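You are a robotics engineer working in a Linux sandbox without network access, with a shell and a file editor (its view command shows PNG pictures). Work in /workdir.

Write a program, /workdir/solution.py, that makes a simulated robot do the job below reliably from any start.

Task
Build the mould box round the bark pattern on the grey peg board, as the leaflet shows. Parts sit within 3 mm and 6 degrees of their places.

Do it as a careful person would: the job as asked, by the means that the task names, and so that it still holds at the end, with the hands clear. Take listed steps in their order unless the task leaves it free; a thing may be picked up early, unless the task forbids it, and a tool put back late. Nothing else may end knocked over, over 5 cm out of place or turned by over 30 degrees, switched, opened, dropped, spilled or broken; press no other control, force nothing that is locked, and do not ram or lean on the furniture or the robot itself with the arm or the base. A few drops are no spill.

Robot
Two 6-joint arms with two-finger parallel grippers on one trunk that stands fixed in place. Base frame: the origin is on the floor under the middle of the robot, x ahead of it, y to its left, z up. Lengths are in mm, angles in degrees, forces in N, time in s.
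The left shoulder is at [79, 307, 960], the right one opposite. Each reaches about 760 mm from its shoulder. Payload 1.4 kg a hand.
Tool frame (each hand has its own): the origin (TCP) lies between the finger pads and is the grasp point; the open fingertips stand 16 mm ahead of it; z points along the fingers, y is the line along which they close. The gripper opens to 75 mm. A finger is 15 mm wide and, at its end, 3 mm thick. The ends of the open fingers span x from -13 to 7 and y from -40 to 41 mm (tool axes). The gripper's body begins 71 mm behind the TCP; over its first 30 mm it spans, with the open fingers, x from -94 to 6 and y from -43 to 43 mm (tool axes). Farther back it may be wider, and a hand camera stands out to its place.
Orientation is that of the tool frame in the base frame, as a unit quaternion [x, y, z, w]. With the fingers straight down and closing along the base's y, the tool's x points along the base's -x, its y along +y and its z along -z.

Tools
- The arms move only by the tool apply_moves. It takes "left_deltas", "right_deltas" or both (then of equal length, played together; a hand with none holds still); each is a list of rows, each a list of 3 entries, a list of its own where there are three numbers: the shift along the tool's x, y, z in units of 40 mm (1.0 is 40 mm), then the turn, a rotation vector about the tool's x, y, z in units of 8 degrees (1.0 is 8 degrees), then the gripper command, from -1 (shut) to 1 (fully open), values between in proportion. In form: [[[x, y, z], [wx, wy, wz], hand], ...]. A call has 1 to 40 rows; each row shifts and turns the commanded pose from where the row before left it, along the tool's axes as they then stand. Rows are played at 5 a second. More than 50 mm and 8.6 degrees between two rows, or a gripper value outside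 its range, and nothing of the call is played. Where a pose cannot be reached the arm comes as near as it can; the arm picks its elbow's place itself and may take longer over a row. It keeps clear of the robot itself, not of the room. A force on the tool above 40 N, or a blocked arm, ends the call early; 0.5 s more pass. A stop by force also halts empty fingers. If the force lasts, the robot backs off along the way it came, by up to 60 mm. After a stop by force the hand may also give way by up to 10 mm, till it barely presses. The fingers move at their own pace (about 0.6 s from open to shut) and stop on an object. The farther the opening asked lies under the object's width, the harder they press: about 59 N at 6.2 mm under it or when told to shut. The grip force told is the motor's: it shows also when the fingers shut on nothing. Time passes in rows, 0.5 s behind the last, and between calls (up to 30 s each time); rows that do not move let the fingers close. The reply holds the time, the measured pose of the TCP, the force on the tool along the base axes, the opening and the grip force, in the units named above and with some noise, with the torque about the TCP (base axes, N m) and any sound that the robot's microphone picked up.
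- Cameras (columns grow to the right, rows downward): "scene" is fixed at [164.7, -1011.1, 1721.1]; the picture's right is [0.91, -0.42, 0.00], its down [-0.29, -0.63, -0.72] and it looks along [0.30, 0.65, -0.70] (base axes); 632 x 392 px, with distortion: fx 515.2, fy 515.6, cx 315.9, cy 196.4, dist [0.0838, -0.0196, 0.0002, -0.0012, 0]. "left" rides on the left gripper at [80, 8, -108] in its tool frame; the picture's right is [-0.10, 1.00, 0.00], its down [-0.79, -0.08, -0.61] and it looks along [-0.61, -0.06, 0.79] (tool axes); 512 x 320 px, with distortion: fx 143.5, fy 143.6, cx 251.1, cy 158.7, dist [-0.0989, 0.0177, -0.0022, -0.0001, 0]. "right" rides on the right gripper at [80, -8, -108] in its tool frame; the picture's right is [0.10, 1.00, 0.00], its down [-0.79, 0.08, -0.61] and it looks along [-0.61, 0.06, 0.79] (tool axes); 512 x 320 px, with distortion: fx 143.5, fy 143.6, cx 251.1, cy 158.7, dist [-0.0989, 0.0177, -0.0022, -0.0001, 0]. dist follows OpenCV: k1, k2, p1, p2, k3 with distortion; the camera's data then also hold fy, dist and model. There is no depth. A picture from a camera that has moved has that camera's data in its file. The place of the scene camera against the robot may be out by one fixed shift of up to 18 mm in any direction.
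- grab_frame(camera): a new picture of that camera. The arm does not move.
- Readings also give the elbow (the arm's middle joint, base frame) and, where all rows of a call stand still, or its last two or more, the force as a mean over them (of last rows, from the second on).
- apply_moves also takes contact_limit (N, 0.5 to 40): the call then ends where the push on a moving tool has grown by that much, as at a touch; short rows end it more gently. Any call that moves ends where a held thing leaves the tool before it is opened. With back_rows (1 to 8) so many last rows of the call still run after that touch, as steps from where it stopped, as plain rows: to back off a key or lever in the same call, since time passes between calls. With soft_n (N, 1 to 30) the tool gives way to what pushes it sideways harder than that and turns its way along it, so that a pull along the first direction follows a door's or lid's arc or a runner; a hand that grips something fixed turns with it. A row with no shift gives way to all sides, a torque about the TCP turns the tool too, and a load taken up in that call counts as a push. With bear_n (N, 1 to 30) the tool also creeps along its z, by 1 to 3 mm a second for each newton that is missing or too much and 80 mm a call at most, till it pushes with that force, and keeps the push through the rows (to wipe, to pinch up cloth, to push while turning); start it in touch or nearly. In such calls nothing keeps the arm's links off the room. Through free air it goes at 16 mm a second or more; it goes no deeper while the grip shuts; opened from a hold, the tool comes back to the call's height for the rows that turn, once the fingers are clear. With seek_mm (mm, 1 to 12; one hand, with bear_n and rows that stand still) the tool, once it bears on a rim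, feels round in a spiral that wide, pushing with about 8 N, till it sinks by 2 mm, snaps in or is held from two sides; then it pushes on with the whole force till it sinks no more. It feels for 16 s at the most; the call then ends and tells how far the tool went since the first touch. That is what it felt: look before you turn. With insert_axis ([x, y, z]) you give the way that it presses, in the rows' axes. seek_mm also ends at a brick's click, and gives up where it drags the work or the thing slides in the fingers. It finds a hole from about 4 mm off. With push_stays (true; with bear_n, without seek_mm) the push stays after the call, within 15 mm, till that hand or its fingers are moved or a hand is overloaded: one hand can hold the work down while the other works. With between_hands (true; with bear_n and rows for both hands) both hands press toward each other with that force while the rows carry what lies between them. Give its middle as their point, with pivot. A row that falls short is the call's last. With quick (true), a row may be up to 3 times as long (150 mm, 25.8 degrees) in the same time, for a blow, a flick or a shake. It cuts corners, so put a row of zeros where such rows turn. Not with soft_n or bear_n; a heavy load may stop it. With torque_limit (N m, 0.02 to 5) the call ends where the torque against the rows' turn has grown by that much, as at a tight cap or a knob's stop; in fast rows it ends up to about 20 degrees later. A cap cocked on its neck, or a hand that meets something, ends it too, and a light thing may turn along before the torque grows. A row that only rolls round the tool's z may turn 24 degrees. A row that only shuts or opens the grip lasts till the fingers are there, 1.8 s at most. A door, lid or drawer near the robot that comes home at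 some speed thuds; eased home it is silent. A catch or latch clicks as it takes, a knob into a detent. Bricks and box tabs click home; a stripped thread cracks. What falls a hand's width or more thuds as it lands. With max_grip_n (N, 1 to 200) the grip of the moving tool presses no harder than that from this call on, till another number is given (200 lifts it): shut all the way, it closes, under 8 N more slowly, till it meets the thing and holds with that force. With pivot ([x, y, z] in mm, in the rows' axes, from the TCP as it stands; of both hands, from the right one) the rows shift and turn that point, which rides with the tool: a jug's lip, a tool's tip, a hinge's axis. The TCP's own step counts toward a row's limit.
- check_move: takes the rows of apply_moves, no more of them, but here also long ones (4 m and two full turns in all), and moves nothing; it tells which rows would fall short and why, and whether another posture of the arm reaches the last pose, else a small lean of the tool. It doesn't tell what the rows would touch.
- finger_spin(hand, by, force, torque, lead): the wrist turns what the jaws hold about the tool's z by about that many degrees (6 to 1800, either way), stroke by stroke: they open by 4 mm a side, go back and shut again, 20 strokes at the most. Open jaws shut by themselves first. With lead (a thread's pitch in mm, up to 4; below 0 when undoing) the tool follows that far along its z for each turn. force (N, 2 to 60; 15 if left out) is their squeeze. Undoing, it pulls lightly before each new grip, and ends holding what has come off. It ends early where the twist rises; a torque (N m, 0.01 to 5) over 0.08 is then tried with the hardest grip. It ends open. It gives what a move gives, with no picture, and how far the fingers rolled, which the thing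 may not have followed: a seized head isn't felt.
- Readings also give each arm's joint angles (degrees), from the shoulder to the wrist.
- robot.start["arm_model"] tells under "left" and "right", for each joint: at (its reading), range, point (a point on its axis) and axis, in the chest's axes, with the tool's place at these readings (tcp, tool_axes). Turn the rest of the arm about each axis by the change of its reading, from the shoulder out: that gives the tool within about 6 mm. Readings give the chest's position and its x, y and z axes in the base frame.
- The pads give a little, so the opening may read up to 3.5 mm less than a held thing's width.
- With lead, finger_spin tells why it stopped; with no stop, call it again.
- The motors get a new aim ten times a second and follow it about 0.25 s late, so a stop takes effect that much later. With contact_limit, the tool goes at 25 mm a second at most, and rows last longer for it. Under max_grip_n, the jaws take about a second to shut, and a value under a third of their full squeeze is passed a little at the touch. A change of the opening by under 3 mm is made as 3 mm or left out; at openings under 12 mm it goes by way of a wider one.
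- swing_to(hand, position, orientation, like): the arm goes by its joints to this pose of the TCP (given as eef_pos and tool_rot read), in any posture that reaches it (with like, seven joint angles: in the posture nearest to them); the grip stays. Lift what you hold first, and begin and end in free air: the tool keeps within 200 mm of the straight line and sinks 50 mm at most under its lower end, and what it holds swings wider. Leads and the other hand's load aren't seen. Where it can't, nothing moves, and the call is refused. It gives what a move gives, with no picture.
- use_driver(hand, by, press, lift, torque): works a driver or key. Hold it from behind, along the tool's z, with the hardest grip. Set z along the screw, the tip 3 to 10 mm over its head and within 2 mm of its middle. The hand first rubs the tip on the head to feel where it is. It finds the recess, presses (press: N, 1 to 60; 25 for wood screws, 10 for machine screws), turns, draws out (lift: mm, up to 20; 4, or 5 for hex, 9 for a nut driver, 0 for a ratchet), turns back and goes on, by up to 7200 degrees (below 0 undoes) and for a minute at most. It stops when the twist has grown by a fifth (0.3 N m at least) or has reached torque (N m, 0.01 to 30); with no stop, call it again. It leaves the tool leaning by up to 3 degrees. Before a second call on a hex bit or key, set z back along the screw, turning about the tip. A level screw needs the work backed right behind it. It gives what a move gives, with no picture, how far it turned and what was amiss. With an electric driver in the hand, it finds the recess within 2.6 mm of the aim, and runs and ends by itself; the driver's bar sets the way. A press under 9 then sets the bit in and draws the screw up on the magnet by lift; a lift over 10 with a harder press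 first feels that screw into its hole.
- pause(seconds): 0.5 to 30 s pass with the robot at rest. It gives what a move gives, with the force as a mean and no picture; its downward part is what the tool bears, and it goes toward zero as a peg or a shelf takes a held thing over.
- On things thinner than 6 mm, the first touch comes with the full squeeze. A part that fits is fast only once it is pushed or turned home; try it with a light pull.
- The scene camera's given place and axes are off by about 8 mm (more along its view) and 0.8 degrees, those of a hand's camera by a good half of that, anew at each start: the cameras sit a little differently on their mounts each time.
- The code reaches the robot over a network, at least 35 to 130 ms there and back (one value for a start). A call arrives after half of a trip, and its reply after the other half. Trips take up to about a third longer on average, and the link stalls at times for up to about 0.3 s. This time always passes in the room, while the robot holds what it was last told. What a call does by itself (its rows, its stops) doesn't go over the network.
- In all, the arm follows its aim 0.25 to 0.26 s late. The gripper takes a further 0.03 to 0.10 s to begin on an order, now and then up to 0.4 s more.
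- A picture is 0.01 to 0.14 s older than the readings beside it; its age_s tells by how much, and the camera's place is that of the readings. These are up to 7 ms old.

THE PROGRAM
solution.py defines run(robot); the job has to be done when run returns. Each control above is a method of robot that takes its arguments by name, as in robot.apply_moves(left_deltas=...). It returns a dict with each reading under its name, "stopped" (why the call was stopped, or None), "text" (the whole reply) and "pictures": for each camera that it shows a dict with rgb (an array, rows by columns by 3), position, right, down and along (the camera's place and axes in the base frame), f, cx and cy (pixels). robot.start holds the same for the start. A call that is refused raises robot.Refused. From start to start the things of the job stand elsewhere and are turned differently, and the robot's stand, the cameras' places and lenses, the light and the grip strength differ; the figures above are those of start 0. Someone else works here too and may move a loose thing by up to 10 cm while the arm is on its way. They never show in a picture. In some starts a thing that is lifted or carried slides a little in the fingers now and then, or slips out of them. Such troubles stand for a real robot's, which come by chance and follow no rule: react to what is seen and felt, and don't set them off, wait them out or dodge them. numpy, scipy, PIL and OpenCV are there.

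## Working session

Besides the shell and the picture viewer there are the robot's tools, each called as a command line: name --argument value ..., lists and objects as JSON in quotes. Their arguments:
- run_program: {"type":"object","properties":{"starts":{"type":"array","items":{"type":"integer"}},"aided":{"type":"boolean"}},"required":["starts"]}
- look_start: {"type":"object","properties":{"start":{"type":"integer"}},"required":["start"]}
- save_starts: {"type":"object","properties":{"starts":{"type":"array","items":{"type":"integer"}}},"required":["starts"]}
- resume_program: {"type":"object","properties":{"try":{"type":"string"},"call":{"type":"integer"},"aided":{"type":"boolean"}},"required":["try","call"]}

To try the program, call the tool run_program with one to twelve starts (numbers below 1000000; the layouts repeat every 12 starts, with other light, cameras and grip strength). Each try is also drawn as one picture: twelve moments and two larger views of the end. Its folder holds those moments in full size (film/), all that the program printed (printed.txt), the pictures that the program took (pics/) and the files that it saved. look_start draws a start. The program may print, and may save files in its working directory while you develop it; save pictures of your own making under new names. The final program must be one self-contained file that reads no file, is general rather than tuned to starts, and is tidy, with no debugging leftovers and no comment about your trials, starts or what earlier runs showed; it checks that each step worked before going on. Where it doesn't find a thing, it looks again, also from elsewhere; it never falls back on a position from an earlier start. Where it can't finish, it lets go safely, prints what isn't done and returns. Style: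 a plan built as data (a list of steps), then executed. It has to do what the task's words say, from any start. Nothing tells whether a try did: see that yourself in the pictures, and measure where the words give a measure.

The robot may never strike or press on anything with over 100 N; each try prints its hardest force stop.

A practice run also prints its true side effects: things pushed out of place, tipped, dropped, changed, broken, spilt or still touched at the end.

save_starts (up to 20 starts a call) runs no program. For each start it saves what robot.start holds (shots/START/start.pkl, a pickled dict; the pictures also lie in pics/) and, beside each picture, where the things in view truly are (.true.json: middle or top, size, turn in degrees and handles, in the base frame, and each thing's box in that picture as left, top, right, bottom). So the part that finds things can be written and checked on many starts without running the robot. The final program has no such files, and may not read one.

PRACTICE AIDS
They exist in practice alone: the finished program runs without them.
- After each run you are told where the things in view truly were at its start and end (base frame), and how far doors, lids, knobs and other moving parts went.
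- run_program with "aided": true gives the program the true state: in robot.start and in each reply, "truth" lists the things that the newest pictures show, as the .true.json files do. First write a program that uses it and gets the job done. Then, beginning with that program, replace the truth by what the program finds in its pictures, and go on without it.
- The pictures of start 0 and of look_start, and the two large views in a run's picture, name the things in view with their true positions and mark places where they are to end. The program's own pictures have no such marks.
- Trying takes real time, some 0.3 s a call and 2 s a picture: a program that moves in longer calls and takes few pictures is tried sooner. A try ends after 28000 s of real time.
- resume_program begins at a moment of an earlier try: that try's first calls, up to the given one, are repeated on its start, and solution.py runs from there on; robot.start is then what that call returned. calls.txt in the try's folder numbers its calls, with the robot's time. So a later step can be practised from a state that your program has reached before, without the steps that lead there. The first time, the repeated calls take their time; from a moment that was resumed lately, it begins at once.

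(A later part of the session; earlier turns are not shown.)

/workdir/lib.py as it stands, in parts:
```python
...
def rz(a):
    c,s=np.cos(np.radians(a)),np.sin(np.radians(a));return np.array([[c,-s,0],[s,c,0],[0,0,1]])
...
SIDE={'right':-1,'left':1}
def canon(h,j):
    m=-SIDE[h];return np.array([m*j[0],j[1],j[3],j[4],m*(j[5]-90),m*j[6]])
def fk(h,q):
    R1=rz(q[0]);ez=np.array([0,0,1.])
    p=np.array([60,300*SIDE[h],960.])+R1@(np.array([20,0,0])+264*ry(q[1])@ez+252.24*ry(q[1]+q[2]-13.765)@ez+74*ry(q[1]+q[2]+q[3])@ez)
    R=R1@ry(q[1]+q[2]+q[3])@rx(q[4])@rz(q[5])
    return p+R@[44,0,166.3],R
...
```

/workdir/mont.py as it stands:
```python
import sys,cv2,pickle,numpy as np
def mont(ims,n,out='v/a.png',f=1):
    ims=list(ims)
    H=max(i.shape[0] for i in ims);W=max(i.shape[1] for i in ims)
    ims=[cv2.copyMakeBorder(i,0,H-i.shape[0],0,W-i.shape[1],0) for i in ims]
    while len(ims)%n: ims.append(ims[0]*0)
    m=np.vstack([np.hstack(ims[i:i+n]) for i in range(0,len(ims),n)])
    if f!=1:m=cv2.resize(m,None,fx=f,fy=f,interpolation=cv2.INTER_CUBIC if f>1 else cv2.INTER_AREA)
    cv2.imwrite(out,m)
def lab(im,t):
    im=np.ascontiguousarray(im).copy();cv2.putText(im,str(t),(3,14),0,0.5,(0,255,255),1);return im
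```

run_program --starts '[7,3,19]' --aided true

```text
start 7: the program ran to its end; ended at 211 s after 208 calls; force stops 0; side effects: none; picture: runs/007_start7/film.png
truly, at the start (base frame, mm): peg board middle [503.0, 24.0, 762.0], turned -91.0 degrees; corner post middle [527.0, -129.0, 773.0], turned 44.0 degrees; corner post middle [599.0, -372.0, 773.0], turned -171.0 degrees; corner post middle [636.0, -78.0, 773.0], turned -147.0 degrees; corner post middle [426.0, -120.0, 773.0], turned -38.0 degrees; long mould wall middle [581.0, 338.0, 777.0], turned -9.0 degrees; notched mould wall middle [572.0, 289.0, 777.0], turned -9.0 degrees; long mould wall middle [564.0, 239.0, 777.0], turned -9.0 degrees; notched mould wall middle [556.0, 190.0, 777.0], turned -9.0 degrees; bark pattern middle [428.0, 249.0, 749.0], turned 176.0 degrees; wooden bridge middle [532.0, -247.0, 750.0], turned 73.0 degrees; sprue pin middle [644.0, -131.0, 774.0], turned 131.0 degrees; vent pin middle [415.0, -281.0, 779.0], turned -96.0 degrees; air filter middle [415.0, 515.0, 896.0], turned -90.0 degrees; silicone beaker middle [415.0, 590.0, 918.0], turned -90.0 degrees; pin block middle [418.0, -251.0, 758.0], turned -96.0 degrees
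truly, at the end (base frame, mm): peg board middle [451.0, 36.0, 762.0], turned -92.0 degrees; corner post middle [527.0, -129.0, 773.0], turned 44.0 degrees; corner post middle [599.0, -372.0, 773.0], turned -171.0 degrees; corner post middle [636.0, -78.0, 773.0], turned -147.0 degrees; corner post middle [426.0, -120.0, 773.0], turned -38.0 degrees; long mould wall middle [581.0, 338.0, 777.0], turned -9.0 degrees; notched mould wall middle [572.0, 289.0, 777.0], turned -9.0 degrees; long mould wall middle [564.0, 239.0, 777.0], turned -9.0 degrees; notched mould wall middle [556.0, 190.0, 777.0], turned -9.0 degrees; bark pattern middle [428.0, 249.0, 749.0], turned 176.0 degrees; wooden bridge middle [532.0, -247.0, 750.0], turned 73.0 degrees; sprue pin middle [644.0, -131.0, 774.0], turned 131.0 degrees; vent pin middle [415.0, -281.0, 779.0], turned -96.0 degrees; air filter middle [415.0, 515.0, 896.0], turned -90.0 degrees; silicone beaker middle [415.0, 590.0, 918.0], turned -90.0 degrees; blue pump valve middle [505.0, 530.0, 905.0], turned -90.0 degrees
cmd [ 280.  420. 1030.] err [-1.6  3.8  0.8] rot [-0.03  0.52  0.23] dq [ 0.73  0.61 -0.73  0.75 -0.13  0.66]  [2.1, 3.0, 4.8] 1.0
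cmd [ 250. -480. 1030.] err [-0.5  1.6 -2.4] rot [-0.36  0.05  0.07] dq [ 0.43 -0.71  1.11 -0.7   0.37  0.24]  [-2.3, 4.4, -4.8] 3.6

start 3: the program ran to its end; ended at 204 s after 208 calls; force stops 0; side effects: none; picture: runs/007_start3/film.png
truly, at the start (base frame, mm): peg board middle [496.0, -110.0, 762.0], turned -89.0 degrees; corner post middle [621.0, -148.0, 773.0], turned 70.0 degrees; corner post middle [581.0, -403.0, 773.0], turned -100.0 degrees; corner post middle [337.0, -133.0, 773.0], turned 45.0 degrees; corner post middle [641.0, -213.0, 773.0], turned -37.0 degrees; long mould wall middle [538.0, 222.0, 777.0], turned 1.0 degrees; notched mould wall middle [539.0, 172.0, 777.0], turned 1.0 degrees; long mould wall middle [539.0, 122.0, 777.0], turned 1.0 degrees; notched mould wall middle [540.0, 72.0, 777.0], turned 1.0 degrees; bark pattern middle [421.0, 227.0, 749.0], turned 175.0 degrees; wooden bridge middle [619.0, -276.0, 750.0], turned 171.0 degrees; sprue pin middle [675.0, -26.0, 774.0], turned 11.0 degrees; vent pin middle [431.0, -340.0, 779.0], turned -95.0 degrees; wall rack middle [539.0, 147.0, 750.0], turned -89.0 degrees; pin block middle [434.0, -311.0, 758.0], turned -95.0 degrees; air filter middle [415.0, 415.0, 896.0], turned -90.0 degrees
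truly, at the end (base frame, mm): peg board middle [496.0, -110.0, 762.0], turned -89.0 degrees; corner post middle [621.0, -148.0, 773.0], turned 70.0 degrees; corner post middle [581.0, -403.0, 773.0], turned -100.0 degrees; corner post middle [337.0, -133.0, 773.0], turned 45.0 degrees; corner post middle [641.0, -213.0, 773.0], turned -37.0 degrees; long mould wall middle [538.0, 222.0, 777.0], turned 1.0 degrees; notched mould wall middle [539.0, 172.0, 777.0], turned 1.0 degrees; long mould wall middle [539.0, 122.0, 777.0], turned 1.0 degrees; notched mould wall middle [540.0, 72.0, 777.0], turned 1.0 degrees; bark pattern middle [421.0, 227.0, 749.0], turned 175.0 degrees; wooden bridge middle [619.0, -276.0, 750.0], turned 171.0 degrees; sprue pin middle [675.0, -26.0, 774.0], turned 11.0 degrees; air filter middle [415.0, 415.0, 896.0], turned -90.0 degrees; silicone beaker middle [415.0, 490.0, 918.0], turned -90.0 degrees; blue pump valve middle [505.0, 430.0, 905.0], turned -90.0 degrees; red vent valve middle [505.0, 510.0, 905.0], turned -90.0 degrees
cmd [ 280.  420. 1030.] err [-1.8  0.1 -1.3] rot [0.18 0.05 0.37] dq [ 0.03 -0.49  0.67 -0.35 -0.33 -0.34]  [-3.3, -2.7, -4.6] 2.4
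cmd [ 250. -480. 1030.] err [-1.6  0.1 -1.6] rot [-0.55  0.18 -0.19] dq [ 0.03 -0.61  1.01 -0.6   0.57  0.14]  [-3.1, 5.1, -5.1] 4.7

start 19: the program ran to its end; ended at 195 s after 208 calls; force stops 0; side effects: none; picture: runs/007_start19/film.png
truly, at the start (base frame, mm): peg board middle [503.0, 24.0, 762.0], turned -92.0 degrees; corner post middle [527.0, -129.0, 773.0], turned 44.0 degrees; corner post middle [598.0, -372.0, 773.0], turned -171.0 degrees; corner post middle [636.0, -78.0, 773.0], turned -147.0 degrees; corner post middle [426.0, -120.0, 773.0], turned -38.0 degrees; long mould wall middle [581.0, 338.0, 777.0], turned -9.0 degrees; notched mould wall middle [573.0, 288.0, 777.0], turned -9.0 degrees; long mould wall middle [565.0, 239.0, 777.0], turned -9.0 degrees; notched mould wall middle [556.0, 190.0, 777.0], turned -9.0 degrees; bark pattern middle [428.0, 249.0, 749.0], turned 176.0 degrees; wooden bridge middle [532.0, -248.0, 750.0], turned 73.0 degrees; sprue pin middle [644.0, -131.0, 774.0], turned 131.0 degrees; vent pin middle [415.0, -281.0, 779.0], turned -96.0 degrees; small slotted disc middle [436.0, -565.0, 752.0], turned -73.0 degrees; pin block middle [418.0, -251.0, 758.0], turned -96.0 degrees; wall rack middle [569.0, 264.0, 750.0], turned -99.0 degrees
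truly, at the end (base frame, mm): peg board middle [503.0, 24.0, 762.0], turned -92.0 degrees; corner post middle [527.0, -129.0, 773.0], turned 44.0 degrees; corner post middle [598.0, -372.0, 773.0], turned -171.0 degrees; corner post middle [636.0, -78.0, 773.0], turned -147.0 degrees; corner post middle [426.0, -120.0, 773.0], turned -38.0 degrees; long mould wall middle [581.0, 338.0, 777.0], turned -9.0 degrees; notched mould wall middle [573.0, 288.0, 777.0], turned -9.0 degrees; long mould wall middle [565.0, 239.0, 777.0], turned -9.0 degrees; notched mould wall middle [556.0, 190.0, 777.0], turned -9.0 degrees; bark pattern middle [428.0, 249.0, 749.0], turned 176.0 degrees; wooden bridge middle [532.0, -248.0, 750.0], turned 73.0 degrees; sprue pin middle [644.0, -131.0, 774.0], turned 131.0 degrees; vent pin middle [415.0, -281.0, 779.0], turned -96.0 degrees; air filter middle [416.0, 515.0, 896.0], turned -90.0 degrees; silicone beaker middle [416.0, 590.0, 918.0], turned -90.0 degrees; blue pump valve middle [506.0, 530.0, 905.0], turned -90.0 degrees
cmd [ 280.  420. 1030.] err [-1.1 -1.4 -2.1] rot [0.04 0.75 0.58] dq [-0.37  0.11  0.27  0.15 -0.53 -0.84]  [-0.8, -1.5, -3.7] 1.8
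cmd [ 250. -480. 1030.] err [ 0.  -0.1 -4.2] rot [-0.23  0.75 -0.03] dq [ 0.43  0.19  0.81 -0.6   0.77  0.34]  [0.4, 0.8, -2.3] 2.7
```

```bash
cd /workdir; cat > vis0.py <<'E'
from lib import *
from scipy.ndimage import map_coordinates
def pose(p,R=np.eye(3)):
    T=np.eye(4);T[:3,:3]=R;T[:3,3]=p;return T
def inv(T): return pose(-T[:3,:3].T@T[:3,3],T[:3,:3].T)
def xf(T,P): return np.asarray(P)@T[:3,:3].T+T[:3,3]
def twist(v): return pose(v[:3],Rot.from_rotvec(v[3:],degrees=True).as_matrix())
def untwist(T): return np.r_[T[:3,3],Rot.from_matrix(T[:3,:3]).as_rotvec(degrees=True)]
def campose(p):
    R=np.array([p['right'],p['down'],p['along']]).T;u,_,vt=np.linalg.svd(R);return pose(p['position'],u@vt)
def proj(p,P):
    z=np.maximum(P[...,2],1e-3);x=P[...,0]/z;y=P[...,1]/z;k1,k2,p1,p2,k3=p['dist'];r=x*x+y*y;s=1+r*(k1+r*(k2+r*k3))
    return np.stack([p['f']*(x*s+2*p1*x*y+p2*(r+2*x*x))+p['cx'],p['fy']*(y*s+p1*(r+2*y*y)+2*p2*x*y)+p['cy']],-1)
def rays(p,uv):
    uv=np.asarray(uv,float);K=np.array([[p['f'],0,p['cx']],[0,p['fy'],p['cy']],[0,0,1]])
    n=cv2.undistortPointsIter(uv.reshape(-1,1,2),K,np.array(p['dist'],float),None,None,(3,60,1e-9)).reshape(uv.shape)
    return np.concatenate([n,np.ones(uv.shape[:-1]+(1,))],-1)
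def samp(im,uv): return cv2.remap(im,uv[...,0].astype(np.float32),uv[...,1].astype(np.float32),cv2.INTER_CUBIC,borderMode=cv2.BORDER_REPLICATE)
E
cat > t.py <<'E'
from vis0 import *
from mont import *
for s in (7,3,19):
    L=pickle.load(open(f'runs/007_start{s}/log.pkl','rb'))
    pr=None
    for i,l in enumerate(L):
        b=[t for t in l['truth'] if t['name']=='peg board']
        if b and (b[0]['centre'],b[0]['yaw'])!=pr: pr=(b[0]['centre'],b[0]['yaw']);print(s,i,pr,l['read']['clock'],b[0].keys())
L=pickle.load(open(f'runs/007_start3/log.pkl','rb'))
ims=[]
for l in L[:6]+L[50:56]:
    p=l['pic'];im=p['rgb'][...,::-1].copy();T=inv(campose(p))@pose([496,-110,740],rz(-89))
    c=np.array([[105,85,14],[-105,85,14],[-105,-85,14],[105,-85,14],[105,85,14]])
    P=np.concatenate([np.linspace(c[i],c[i+1],20) for i in range(4)])
    cv2.polylines(im,[proj(p,xf(T,P)).astype(np.int32)],0,(0,255,0));ims.append(im[:240])
mont(ims,3)
E
python3 t.py
```

```text
7 0 ([503.0, 24.0, 762.0], -91.0) 9.3 dict_keys(['name', 'centre', 'size', 'yaw', 'tilt', 'foot_top_z'])
7 9 ([478.0, 30.0, 762.0], -92.0) 25.0 dict_keys(['name', 'centre', 'size', 'yaw', 'tilt', 'foot_top_z'])
7 10 ([451.0, 36.0, 762.0], -92.0) 26.8 dict_keys(['name', 'centre', 'size', 'yaw', 'tilt', 'foot_top_z'])
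3 0 ([496.0, -110.0, 762.0], -89.0) 10.2 dict_keys(['name', 'centre', 'size', 'yaw', 'tilt', 'foot_top_z'])
19 0 ([503.0, 24.0, 762.0], -92.0) 8.3 dict_keys(['name', 'centre', 'size', 'yaw', 'tilt', 'foot_top_z'])
```

View /workdir/v/a.png

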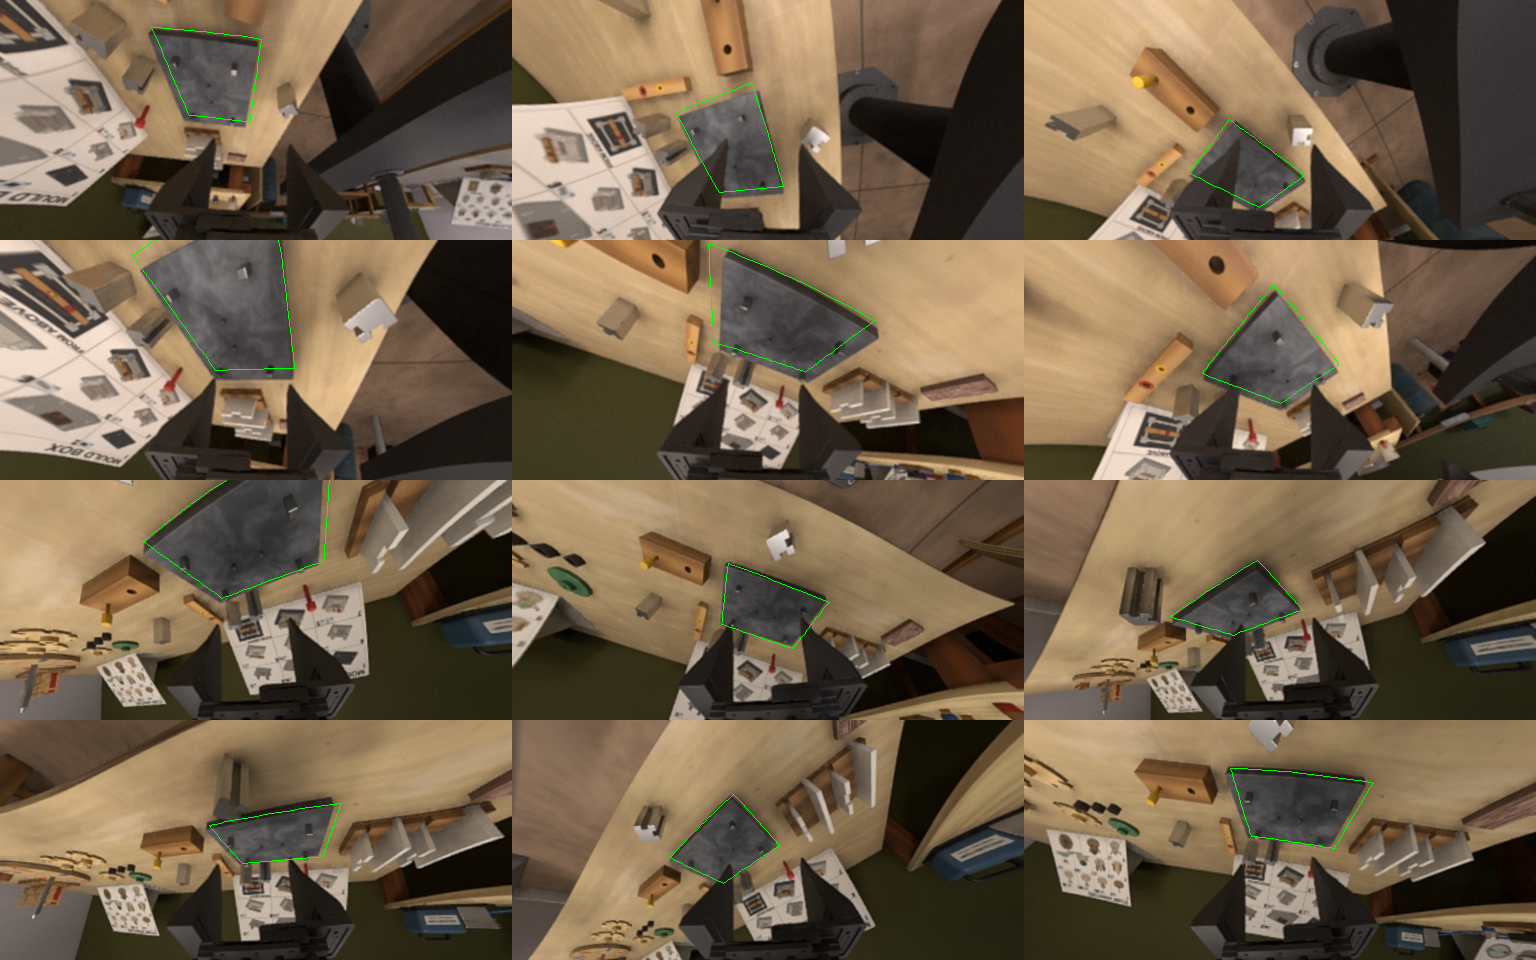

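```bash
cd /workdir; cat > vis1.py <<'E'
from vis0 import *
def rect(x,y,cx=0,cy=0): return [(cx-x/2,cy-y/2),(cx+x/2,cy-y/2),(cx+x/2,cy+y/2),(cx-x/2,cy+y/2)]
def ring(d,cx=0,cy=0,n=16):
    a=np.arange(n)*2*np.pi/n;r=d/2/np.sqrt(np.sinc(2/n));return np.c_[cx+r*np.cos(a),cy+r*np.sin(a)]
def prism(poly,z0,z1,tag,T=np.eye(4),smooth=False):
    """rows: A,B,n1,n2,kind(0 convex,1 concave,2 smooth),tag"""
    P=np.array(poly,float);Q=np.roll(P,-1,0);d=Q-P;n=np.c_[d[:,1],-d[:,0],0*d[:,0]]/np.linalg.norm(d,axis=1)[:,None];E=[];ez=np.array([0,0,1.])
    for i in range(len(P)):
        E.append((np.r_[P[i],z1],np.r_[Q[i],z1],ez,n[i],0,tag+'.top'))
        E.append((np.r_[P[i],z0],np.r_[Q[i],z0],-ez,n[i],0,tag+'.foot'))
        E.append((np.r_[P[i],z0],np.r_[P[i],z1],n[i-1],n[i],2 if smooth else int(np.cross(n[i-1],n[i])[2]<0),tag+'.side'))
    return [(xf(T,a),xf(T,b),T[:3,:3]@m,T[:3,:3]@k,c,t) for a,b,m,k,c,t in E]
class Shape:
    def __init__(s,edges,boxes):
        s.A,s.B,s.n1,s.n2,s.kind,s.tag=[np.array([e[k] for e in edges]) for k in range(6)]
        s.boxes=np.array(boxes,float)
def hidden(eye,P,boxes,grow=-0.3):
    d=P-eye;d=np.where(abs(d)<1e-9,1e-9,d)
    a=(boxes[:,None,0]-grow-eye)/d;b=(boxes[:,None,1]+grow-eye)/d
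    t0=np.minimum(a,b).max(-1);t1=np.maximum(a,b).min(-1)
    return ((t0<t1)&(t0<1)&(t1>0)).any(0)
def inside(p,uv,m=2):
    h,w=p['rgb'].shape[:2];return (uv[...,0]>m)&(uv[...,0]<w-1-m)&(uv[...,1]>m)&(uv[...,1]<h-1-m)
def samples(p,S,T,step=2.0,end=1.5):
    eye=inv(T)[:3,3];v=eye-(S.A+S.B)/2
    f1=(v*S.n1).sum(1)>0;f2=(v*S.n2).sum(1)>0
    ok=np.where(S.kind==0,f1|f2,np.where(S.kind==1,f1&f2,f1^f2))
    idx=np.nonzero(ok)[0]
    mid=xf(T,(S.A[idx]+S.B[idx])/2);dd=(S.B[idx]-S.A[idx])@T[:3,:3].T
    L=np.clip(np.linalg.norm(proj(p,mid+dd*0.01)-proj(p,mid),axis=1)*100,0,400)
    e=np.where(np.linalg.norm(dd,axis=1)<5,0,end)
    n=np.maximum(np.round((L-2*e)/step),0).astype(int);n[(e==0)&(L>0.7)&(n==0)]=1
    k=np.repeat(np.arange(len(idx)),n);j=np.arange(n.sum())-np.repeat(np.cumsum(n)-n,n)
    t=(e[k]+(j+0.5)/n[k]*(L[k]-2*e[k]))/L[k];ei=idx[k]
    X=S.A[ei]+t[:,None]*(S.B[ei]-S.A[ei]);C=xf(T,X);uv=proj(p,C)
    g=(C[:,2]>15)&inside(p,uv)&~hidden(eye,X,S.boxes)
    ei,t,X,C,uv=ei[g],t[g],X[g],C[g],uv[g]
    dd=(S.B[ei]-S.A[ei]);dd/=np.linalg.norm(dd,axis=1)[:,None]
    tg=proj(p,xf(T,X+dd*0.1))-uv;tg/=np.linalg.norm(tg,axis=1)[:,None]+1e-12;nr=np.c_[tg[:,1],-tg[:,0]]
    # normal points out of the first front face
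    other=np.where(f1[ei,None],S.n2[ei],S.n1[ei]);front=np.where(f1[ei,None],S.n1[ei],S.n2[ei])
    out=np.cross(dd,front);out*=np.sign((out*other).sum(1))[:,None]
    nr*=np.sign(((proj(p,xf(T,X+out*0.1))-uv)*nr).sum(1))[:,None]
    return dict(e=ei,t=t,X=X,C=C,uv=uv,n=nr,sil=(f1^f2)[ei],tag=S.tag[ei])
def sub(d,g): return {k:v[g] for k,v in d.items()}
def profiles(im,m,R):
    s=np.arange(-R-1,R+1.01,0.5);tg=np.c_[-m['n'][:,1],m['n'][:,0]]
    uv=m['uv'][:,None]+s[None,:,None]*m['n'][:,None]
    pr=sum(samp(im,uv+k*tg[:,None]) for k in(-1,0,1))/3
    return s[1:-1],pr[:,2:]-pr[:,:-2],pr
def peaks(s,g,thr,K=3):
    pk=(g[:,1:-1]>=g[:,:-2])&(g[:,1:-1]>g[:,2:])&(g[:,1:-1]>thr)
    val=np.where(pk,g[:,1:-1],0);o=np.argsort(-val,1)[:,:K];r=np.arange(len(g))[:,None]
    a,b,c=g[r,o],g[r,o+1],g[r,o+2]
    pos=s[o+1]+0.5*np.clip(0.5*(a-c)/np.minimum(a-2*b+c,-1e-9),-1,1)
    return pos,val[r,o]
def draw(im,m,f=1,off=(0,0),col=(0,255,0),ok=None):
    for i,u in enumerate(m['uv']):
        q=((u-off+0.5)*f-0.5).round().astype(int)
        cv2.circle(im,tuple(map(int,q)),0 if f<3 else 1,col if ok is None or ok[i] else (255,0,255),-1)
def board(h=14,w=10,px=70,py=50,sx=20,sd=5,sh=10):
    E=prism(rect(210,170),0,h,'slab');B=[[[-105,-85,0],[105,85,h]]]
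    for a in(-1,1):
        for b in(-1,1):
            E+=prism(rect(w,w,a*px,b*py),h,44,'peg');B.append([[a*px-w/2,b*py-w/2,h],[a*px+w/2,b*py+w/2,44]])
    return Shape(E,B)
E
cat > t.py <<'E'
from vis1 import *
from mont import *
# finger mask from the median picture
for h in SIDE:
    ims=[l['pic']['rgb'] for s in (3,) for l in pickle.load(open(f'runs/007_start{s}/log.pkl','rb')) if l['h']==h]
    m=np.median(ims,0)
    cv2.imwrite(f'v/med_{h}.png',cv2.resize((255*(m[120:,130:400,::-1]/255)**0.5).astype(np.uint8),None,fx=3.5,fy=3.5,interpolation=cv2.INTER_CUBIC))
mont([cv2.imread(f'v/med_{h}.png') for h in SIDE],2)
E
python3 t.py
```

```text
(no output)
```

View /workdir/v/a.png

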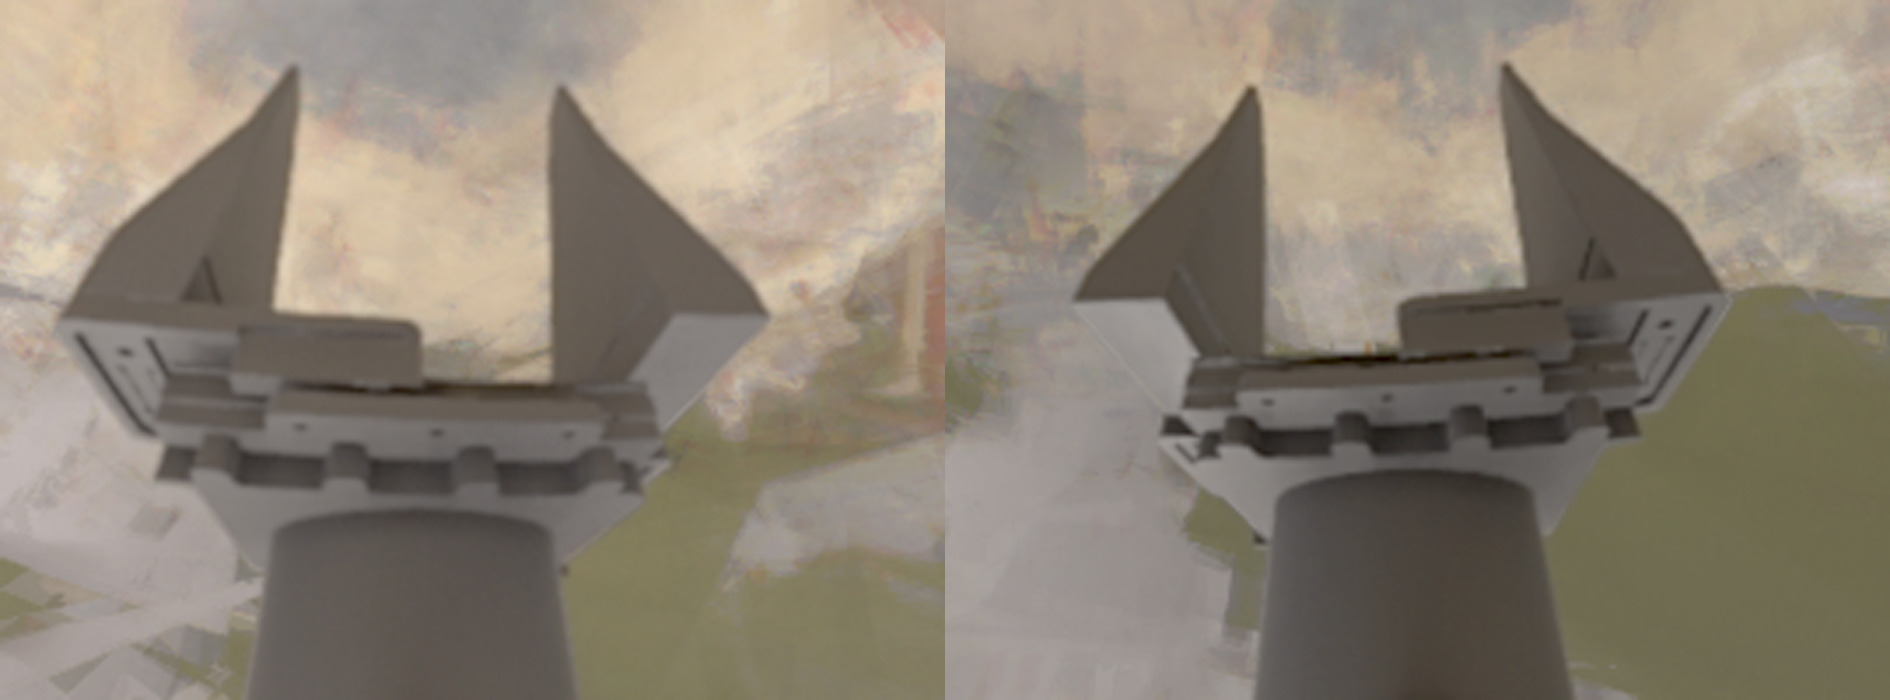

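```bash
cd /workdir; cat > fit1.py <<'E'
from vis1 import *
from mont import *
import sys
def fmask(h):
    m=np.zeros((320,512),np.uint8)
    P=np.array([[297,55],[60,300],[150,700],[700,700],[775,310],[560,75],[545,310],[285,300]])/3.5+[130,120]
    if h=='left': P[:,0]=2*251.1-P[:,0]
    P[2,1]=P[3,1]=320
    cv2.fillPoly(m,[P.astype(np.int32)],1);return cv2.dilate(m,np.ones((13,13)))
FM={h:fmask(h) for h in SIDE}
def feats(p):
    im=p['rgb'].astype(np.float32)
    return im
def measure(p,h,S,T,R,pegs):
    m=samples(p,S,T);u=m['uv'].round().astype(int)
    m=sub(m,FM[h][u[:,1],u[:,0]]==0)
    slab=np.char.startswith(m['tag'],'slab')
    m=sub(m,(slab&m['sil'])|(pegs&(slab|~np.char.endswith(m['tag'],'foot'))))
    if len(m['t'])<20: return None
    s,d,pr=profiles(feats(p),m,R)
    sil=np.char.startswith(m['tag'],'slab')&m['sil']
    g=np.where(sil[:,None],d@[0.8,0.3,-0.2],abs(d.mean(-1)))
    pos,val=peaks(s,g,2)
    val=np.where(val>0.5*val[:,:1],val,0);val[sil&(val[:,0]<10)]=0
    m['pos']=pos;m['val']=val;m['w']=np.where(sil,1,np.minimum(val[:,0]/15,1)*0.7)
    return m
def fit(p,h,S,T,stages=((16,0),(8,0),(4,0),(2,0),(2,1),(1.5,1))):
    T0=T.copy();x=np.zeros(6);sig=np.array([15,15,15,4,4,4])
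    for R,pegs in stages:
        m=measure(p,h,S,twist(x)@T0,R,bool(pegs))
        if m is None: return None
        for it in range(5):
            f=lambda x:((proj(p,xf(twist(x)@T0,m['X']))-m['uv'])*m['n']).sum(1)
            r0=f(x);J=np.array([(f(x+e*1e-3)-r0)/1e-3 for e in np.eye(6)]).T
            D=np.where(m['val']>0,r0[:,None]-m['pos'],99);k=abs(D).argmin(1);r=D[np.arange(len(k)),k]
            c=max(R*0.7**it,0.9);w=m['w']*np.where(abs(r)<c,(1-(r/c)**2)**2,0)
            H=J.T@(w[:,None]*J);x=x-np.linalg.solve(H+np.diag(1/sig**2),J.T@(w*r)+x/sig**2)
    m['r']=r;m['wt']=w;m['meas']=m['pos'][np.arange(len(k)),k]
    return twist(x)@T0,m,H
if __name__=='__main__':
  S=board();out={}
  for s in (7,3,19):
    L=pickle.load(open(f'runs/007_start{s}/log.pkl','rb'));ims=[];o=[]
    for i,l in enumerate(L):
        b=[t for t in l['truth'] if t['name']=='peg board']
        if not b or (s==7 and i<11): continue
        B=pose(np.array(b[0]['centre'])-[0,0,22],rz(b[0]['yaw']));p=l['pic']
        res=fit(p,l['h'],S,inv(campose(p))@B)
        if res is None: continue
        T,m,H=res;ok=m['wt']>0;sil=m['w']==1
        o.append(dict(l=l,T=T,m=m,H=H,B=B,q=ok[sil].mean()))
        if s==3 and i in(0,3,4,51,55,80):
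            c=np.clip(m['uv'].mean(0).astype(int)-[80,60],0,999)
            im=cv2.resize(p['rgb'][c[1]:c[1]+120,c[0]:c[0]+160,::-1],None,fx=3.8,fy=3.8,interpolation=cv2.INTER_CUBIC);draw(im,m,3.8,c,ok=ok);ims.append(im)
    print(s,len(o),np.percentile([a['q'] for a in o],[5,25,50]),np.median([np.std(a['m']['r'][a['m']['wt']>0]) for a in o]))
    if ims: mont(ims,3)
    out[s]=o
  pickle.dump(out,open('fit1.pkl','wb'))
E
time python3 fit1.py
```

```text
7 89 [0.85 0.96 0.98] 0.2991291010194003
3 100 [0.75 0.89 0.95] 0.29244642263573595
19 100 [0.8  0.89 0.94] 0.3109161229814361
real	0m5.963s
user	0m5.726s
sys	0m0.424s
```

View /workdir/v/a.png

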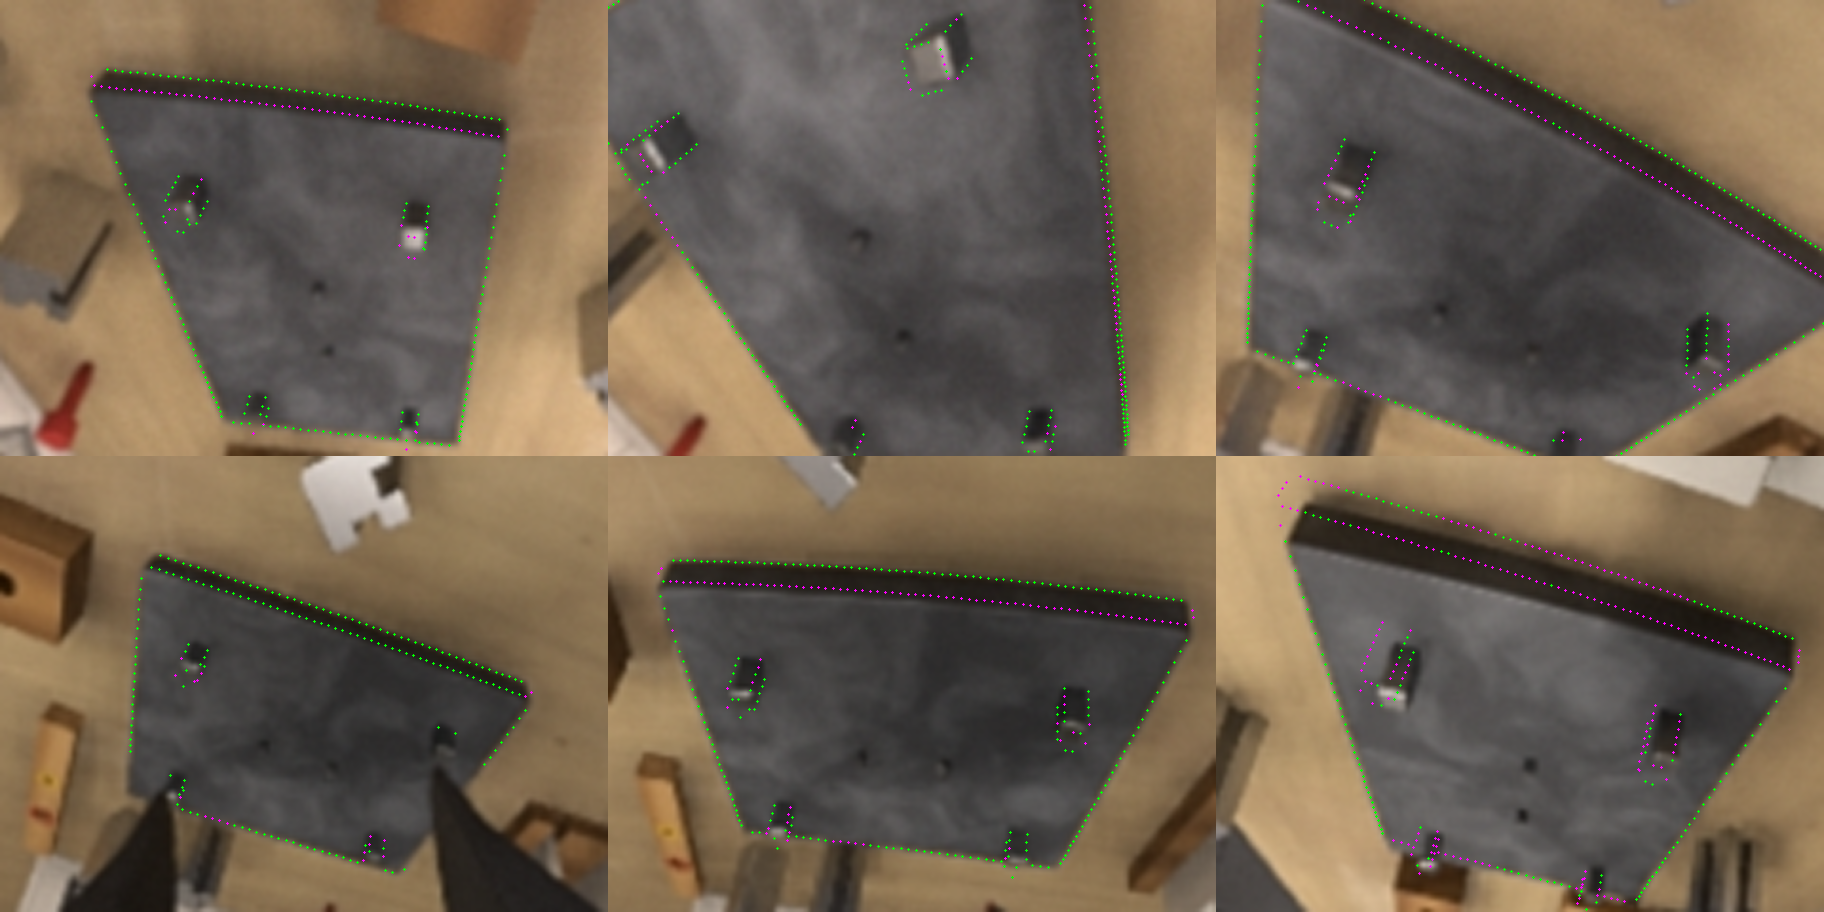

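```bash
cd /workdir; sed -i 's/def board(h=14,w=10,px=70,py=50,sx=20,sd=5,sh=10):/def board(h=16,top=38,w=10,px=70,py=50):/; s/h,44,/h,top,/; s/w\/2,44\]/w\/2,top]/' vis1.py; python3 fit1.py; cat > t.py <<'E'
from fit1 import *
out=pickle.load(open('fit1.pkl','rb'))
x0=np.array([16,38,10,70,50.])
for s in out:
  x=x0.copy()
  for rep in range(3):
    S=board(*x);Ss=[board(*(x+e*1e-2)) for e in np.eye(5)]
    HH=np.zeros((6,6));bb=np.zeros(6)
    for a in out[s]:
        p=a['l']['pic'];res=fit(p,a['l']['h'],S,a['T'],((2,1),(1.5,1)))
        if res is None or a['q']<0.8: continue
        T,m,H=res;a['T']=T
        f=lambda S,T:((proj(p,xf(T,S.A[m['e']]+m['t'][:,None]*(S.B-S.A)[m['e']]))-m['uv'])*m['n']).sum(1)
        r0=f(S,T);J=np.array([(f(S,twist(e*1e-3)@T)-r0)/1e-3 for e in np.eye(6)]+[(f(k,T)-r0)/1e-2 for k in Ss]+[(m['w']==1)*1.]).T
        w=m['wt'];H=J.T@(w[:,None]*J)+1e-4*np.eye(12);b=J.T@(w*m['r'])
        G=H[6:,:6]@np.linalg.inv(H[:6,:6]);HH+=H[6:,6:]-G@H[:6,6:];bb+=b[6:]-G@b[:6]
    d=-np.linalg.solve(HH,bb);print(s,x+d[:5],d[5]);x=x-np.linalg.solve(HH[:5,:5],bb[:5])
E
python3 t.py
```

```text
7 89 [0.86 0.96 0.98] 0.2720303380155603
3 100 [0.76 0.9  0.95] 0.2864352327434542
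19 100 [0.82 0.89 0.94] 0.30149024928887225
7 [17.41 39.31  9.73 70.18 50.11] 0.04502694893145959
7 [18.06 39.9   9.58 70.31 50.15] 0.05681267419659595
7 [18.2  40.02  9.51 70.39 50.17] 0.07419832800285636
3 [17.63 38.85  9.66 70.02 50.03] -0.1695916236899904
3 [17.94 39.04  9.49 70.08 50.07] -0.15122784581944915
3 [18.   39.03  9.39 70.11 50.11] -0.1325855281504295
19 [17.38 38.89  9.73 70.04 50.09] -0.12670484631881096
19 [17.72 39.14  9.58 70.13 50.17] -0.10845301059571626
19 [17.82 39.16  9.48 70.18 50.21] -0.09624101371258376
```

```bash
cd /workdir; sed -i 's/def board(h=16,top=38,w=10/def board(h=18,top=39.5,w=9.6/' vis1.py; python3 fit1.py; cat > t.py <<'E'
from fit1 import *
out=pickle.load(open('fit1.pkl','rb'))
for s in out:
  for h in SIDE:
    A=[a for a in out[s] if a['l']['h']==h]
    M=[];E=[]
    for a in A:
        r=a['l']['read'];Tt=pose(r[h+'_eef_pos'],Rot.from_quat(r[h+'_tool_rot']).as_matrix())
        M.append(inv(Tt)@campose(a['l']['pic']))
        Tc=a['B']@inv(a['T']);E.append(untwist(inv(Tt)@Tc@inv(M[-1])))
    D=np.array([untwist(inv(M[0])@m) for m in M])
    print(s,h,'mount',np.mean([m[:3,3] for m in M],0),D.std(0),'\n    tool err',np.median(E,0),1.48*np.median(abs(E-np.median(E,0)),0))
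E
python3 t.py
```

```text
7 89 [0.88 0.96 0.99] 0.23253619841255396
3 100 [0.74 0.91 0.96] 0.23735219548633874
19 100 [0.82 0.9  0.95] 0.26932036694870554
7 right mount [  79.96   -7.93 -107.87] [0.18 0.17 0.13 0.06 0.05 0.05] 
    tool err [-2.86  0.49 10.98 -0.8  -0.32  0.93] [1.1  2.46 1.54 0.32 0.49 0.23]
7 left mount [  79.81    7.02 -108.95] [0.52 0.46 0.58 0.05 0.07 0.05] 
    tool err [ 8.69 -1.97  0.27  0.68 -1.1  -1.  ] [1.86 2.36 1.66 0.64 0.37 0.34]
3 right mount [  79.87   -7.93 -107.73] [0.2  0.24 0.23 0.05 0.05 0.06] 
    tool err [ 1.34 -4.62  1.85  1.35  1.81 -2.15] [5.69 2.76 2.01 1.01 1.81 0.53]
3 left mount [  78.9     6.64 -108.92] [0.46 0.58 0.75 0.05 0.04 0.04] 
    tool err [ 8.89  0.25 -5.07 -1.98 -0.18  0.96] [3.28 1.97 1.04 0.61 2.07 0.32]
19 right mount [  79.97   -7.85 -107.86] [0.22 0.23 0.21 0.05 0.06 0.05] 
    tool err [ 0.16  2.09 -5.11 -0.8  -0.44 -0.04] [1.45 2.08 1.47 0.36 0.42 0.19]
19 left mount [  80.19    7.17 -109.42] [0.7  0.55 0.46 0.07 0.05 0.06] 
    tool err [ 2.82 -2.59  1.06  0.25 -1.07 -0.4 ] [1.5  2.18 2.28 0.72 0.32 0.4 ]
```

```bash
cd /workdir; cat > t.py <<'E'
from fit1 import *
from scipy.optimize import least_squares
out=pickle.load(open('fit1.pkl','rb'))
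def mount(h):
    s=SIDE[h];R=np.array([[-0.0975*s,0.9952,0],[-0.7865,-0.077*s,-0.6128],[-0.6098,-0.0597*s,0.7903]]).T;u,_,vt=np.linalg.svd(R)
    return pose([80,8*s,-107.8],u@vt)
for s in out:
  for h in SIDE:
    A=[a for a in out[s] if a['l']['h']==h]
    X=[];Y=[];F=[]
    for a in A:
        r=a['l']['read'];Tt=pose(r[h+'_eef_pos'],Rot.from_quat(r[h+'_tool_rot']).as_matrix())
        X.append(np.c_[np.eye(3),Tt[:3,:3]]);Y.append(a['l']['pic']['position']-Tt[:3,3])
        F.append(np.r_[fk(h,canon(h,r[h+'_joint angles']))[0]-Tt[:3,3],untwist(inv(mount(h))@inv(Tt)@campose(a['l']['pic']))])
    c=np.linalg.lstsq(np.vstack(X),np.concatenate(Y),rcond=None)[0]
    print(s,h,c,(np.vstack(X)@c-np.concatenate(Y)).std(),np.mean(F,0),np.std(F,0)[:3])
    if s==3 and h=='left': print(np.c_[np.array(F)[:14,3:6],[a['l']['pic']['age_s'] for a in A[:14]],[canon(h,a['l']['read'][h+'_joint angles']) for a in A[:14]]])
E
python3 t.py
```

```text
7 right [  -0.02   -0.08   -0.09   79.89   -7.88 -107.93] 0.16155934035782663 [-0.01  0.08  0.11  0.07  0.08 -0.03  0.07  0.07 -0.05] [0.24 0.24 0.22]
7 left [  -1.04   -0.51    1.05   79.74    7.85 -107.92] 0.21203392409126384 [ 0.    0.03  0.03 -0.95  0.94 -0.74  0.03  0.05 -0.07] [0.23 0.26 0.28]
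3 right [  -0.03   -0.28   -0.02   79.84   -7.77 -107.73] 0.18098577134754598 [ 0.06 -0.04  0.04  0.06  0.06  0.14  0.05  0.09 -0.05] [0.2  0.24 0.25]
3 left [  -0.7    -1.28    1.42   79.79    7.83 -107.94] 0.18609794553536455 [ 0.03 -0.02  0.03 -1.25  1.66 -0.14  0.07  0.09 -0.05] [0.25 0.27 0.31]
[[ -1.33   1.98  -0.66   0.05 -50.5   52.8   54.    40.9  -22.7  -24.2 ]
 [ -1.1    0.51  -1.58   0.05 -50.2   56.    34.9   75.4   -6.   -73.5 ]
 [ -1.42   2.08  -0.57   0.04 -44.9   26.5  105.6   14.7  -15.9  -14.7 ]
 [ -1.89   1.14  -0.6    0.04 -57.9   38.    81.7   31.9  -20.6  -42.8 ]
 [ -1.07   1.62  -0.76   0.05 -44.3   39.6   59.    66.8  -15.1  -11.8 ]
 [ -1.91   0.8   -0.75   0.05 -51.7   39.5   69.3   41.6  -17.4  -54.4 ]
 [ -1.79   0.94  -1.34   0.04 -51.7   39.5   67.4   43.5  -17.4  -54.4 ]
 [ -1.8    1.26  -0.89   0.04 -51.7   39.5   68.6   41.7  -17.4  -54.4 ]
 [ -1.98   1.2   -0.98   0.03 -51.3   37.4   72.7   40.1  -17.4  -54.2 ]
 [ -1.47   1.13  -0.79   0.03 -51.7   37.8   69.6   41.   -17.5  -54.5 ]
 [ -1.56   0.92  -1.33   0.03 -55.9   40.9   78.3   41.5  -23.6  -77.1 ]
 [ -0.55   2.36   0.44   0.05 -34.2   35.5   84.6   43.3   16.4   49.2 ]
 [ -1.6    1.1   -0.59   0.05 -35.9   45.8   56.3   76.6    7.3   -3.1 ]
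 [ -0.42   2.    -0.34   0.04 -42.    46.8   68.    52.5  -10.5   47.9 ]]
19 right [  -0.19   -0.06   -0.16   79.77   -7.89 -107.93] 0.20438606704452156 [-0.02  0.    0.04  0.15  0.07 -0.02  0.1  -0.06  0.05] [0.22 0.28 0.27]
19 left [  -1.34    0.08    1.45   79.82    7.78 -107.84] 0.186029040514857 [ 0.02  0.04  0.05 -0.85  0.91 -1.35  0.07 -0.09 -0.01] [0.24 0.25 0.3 ]
```

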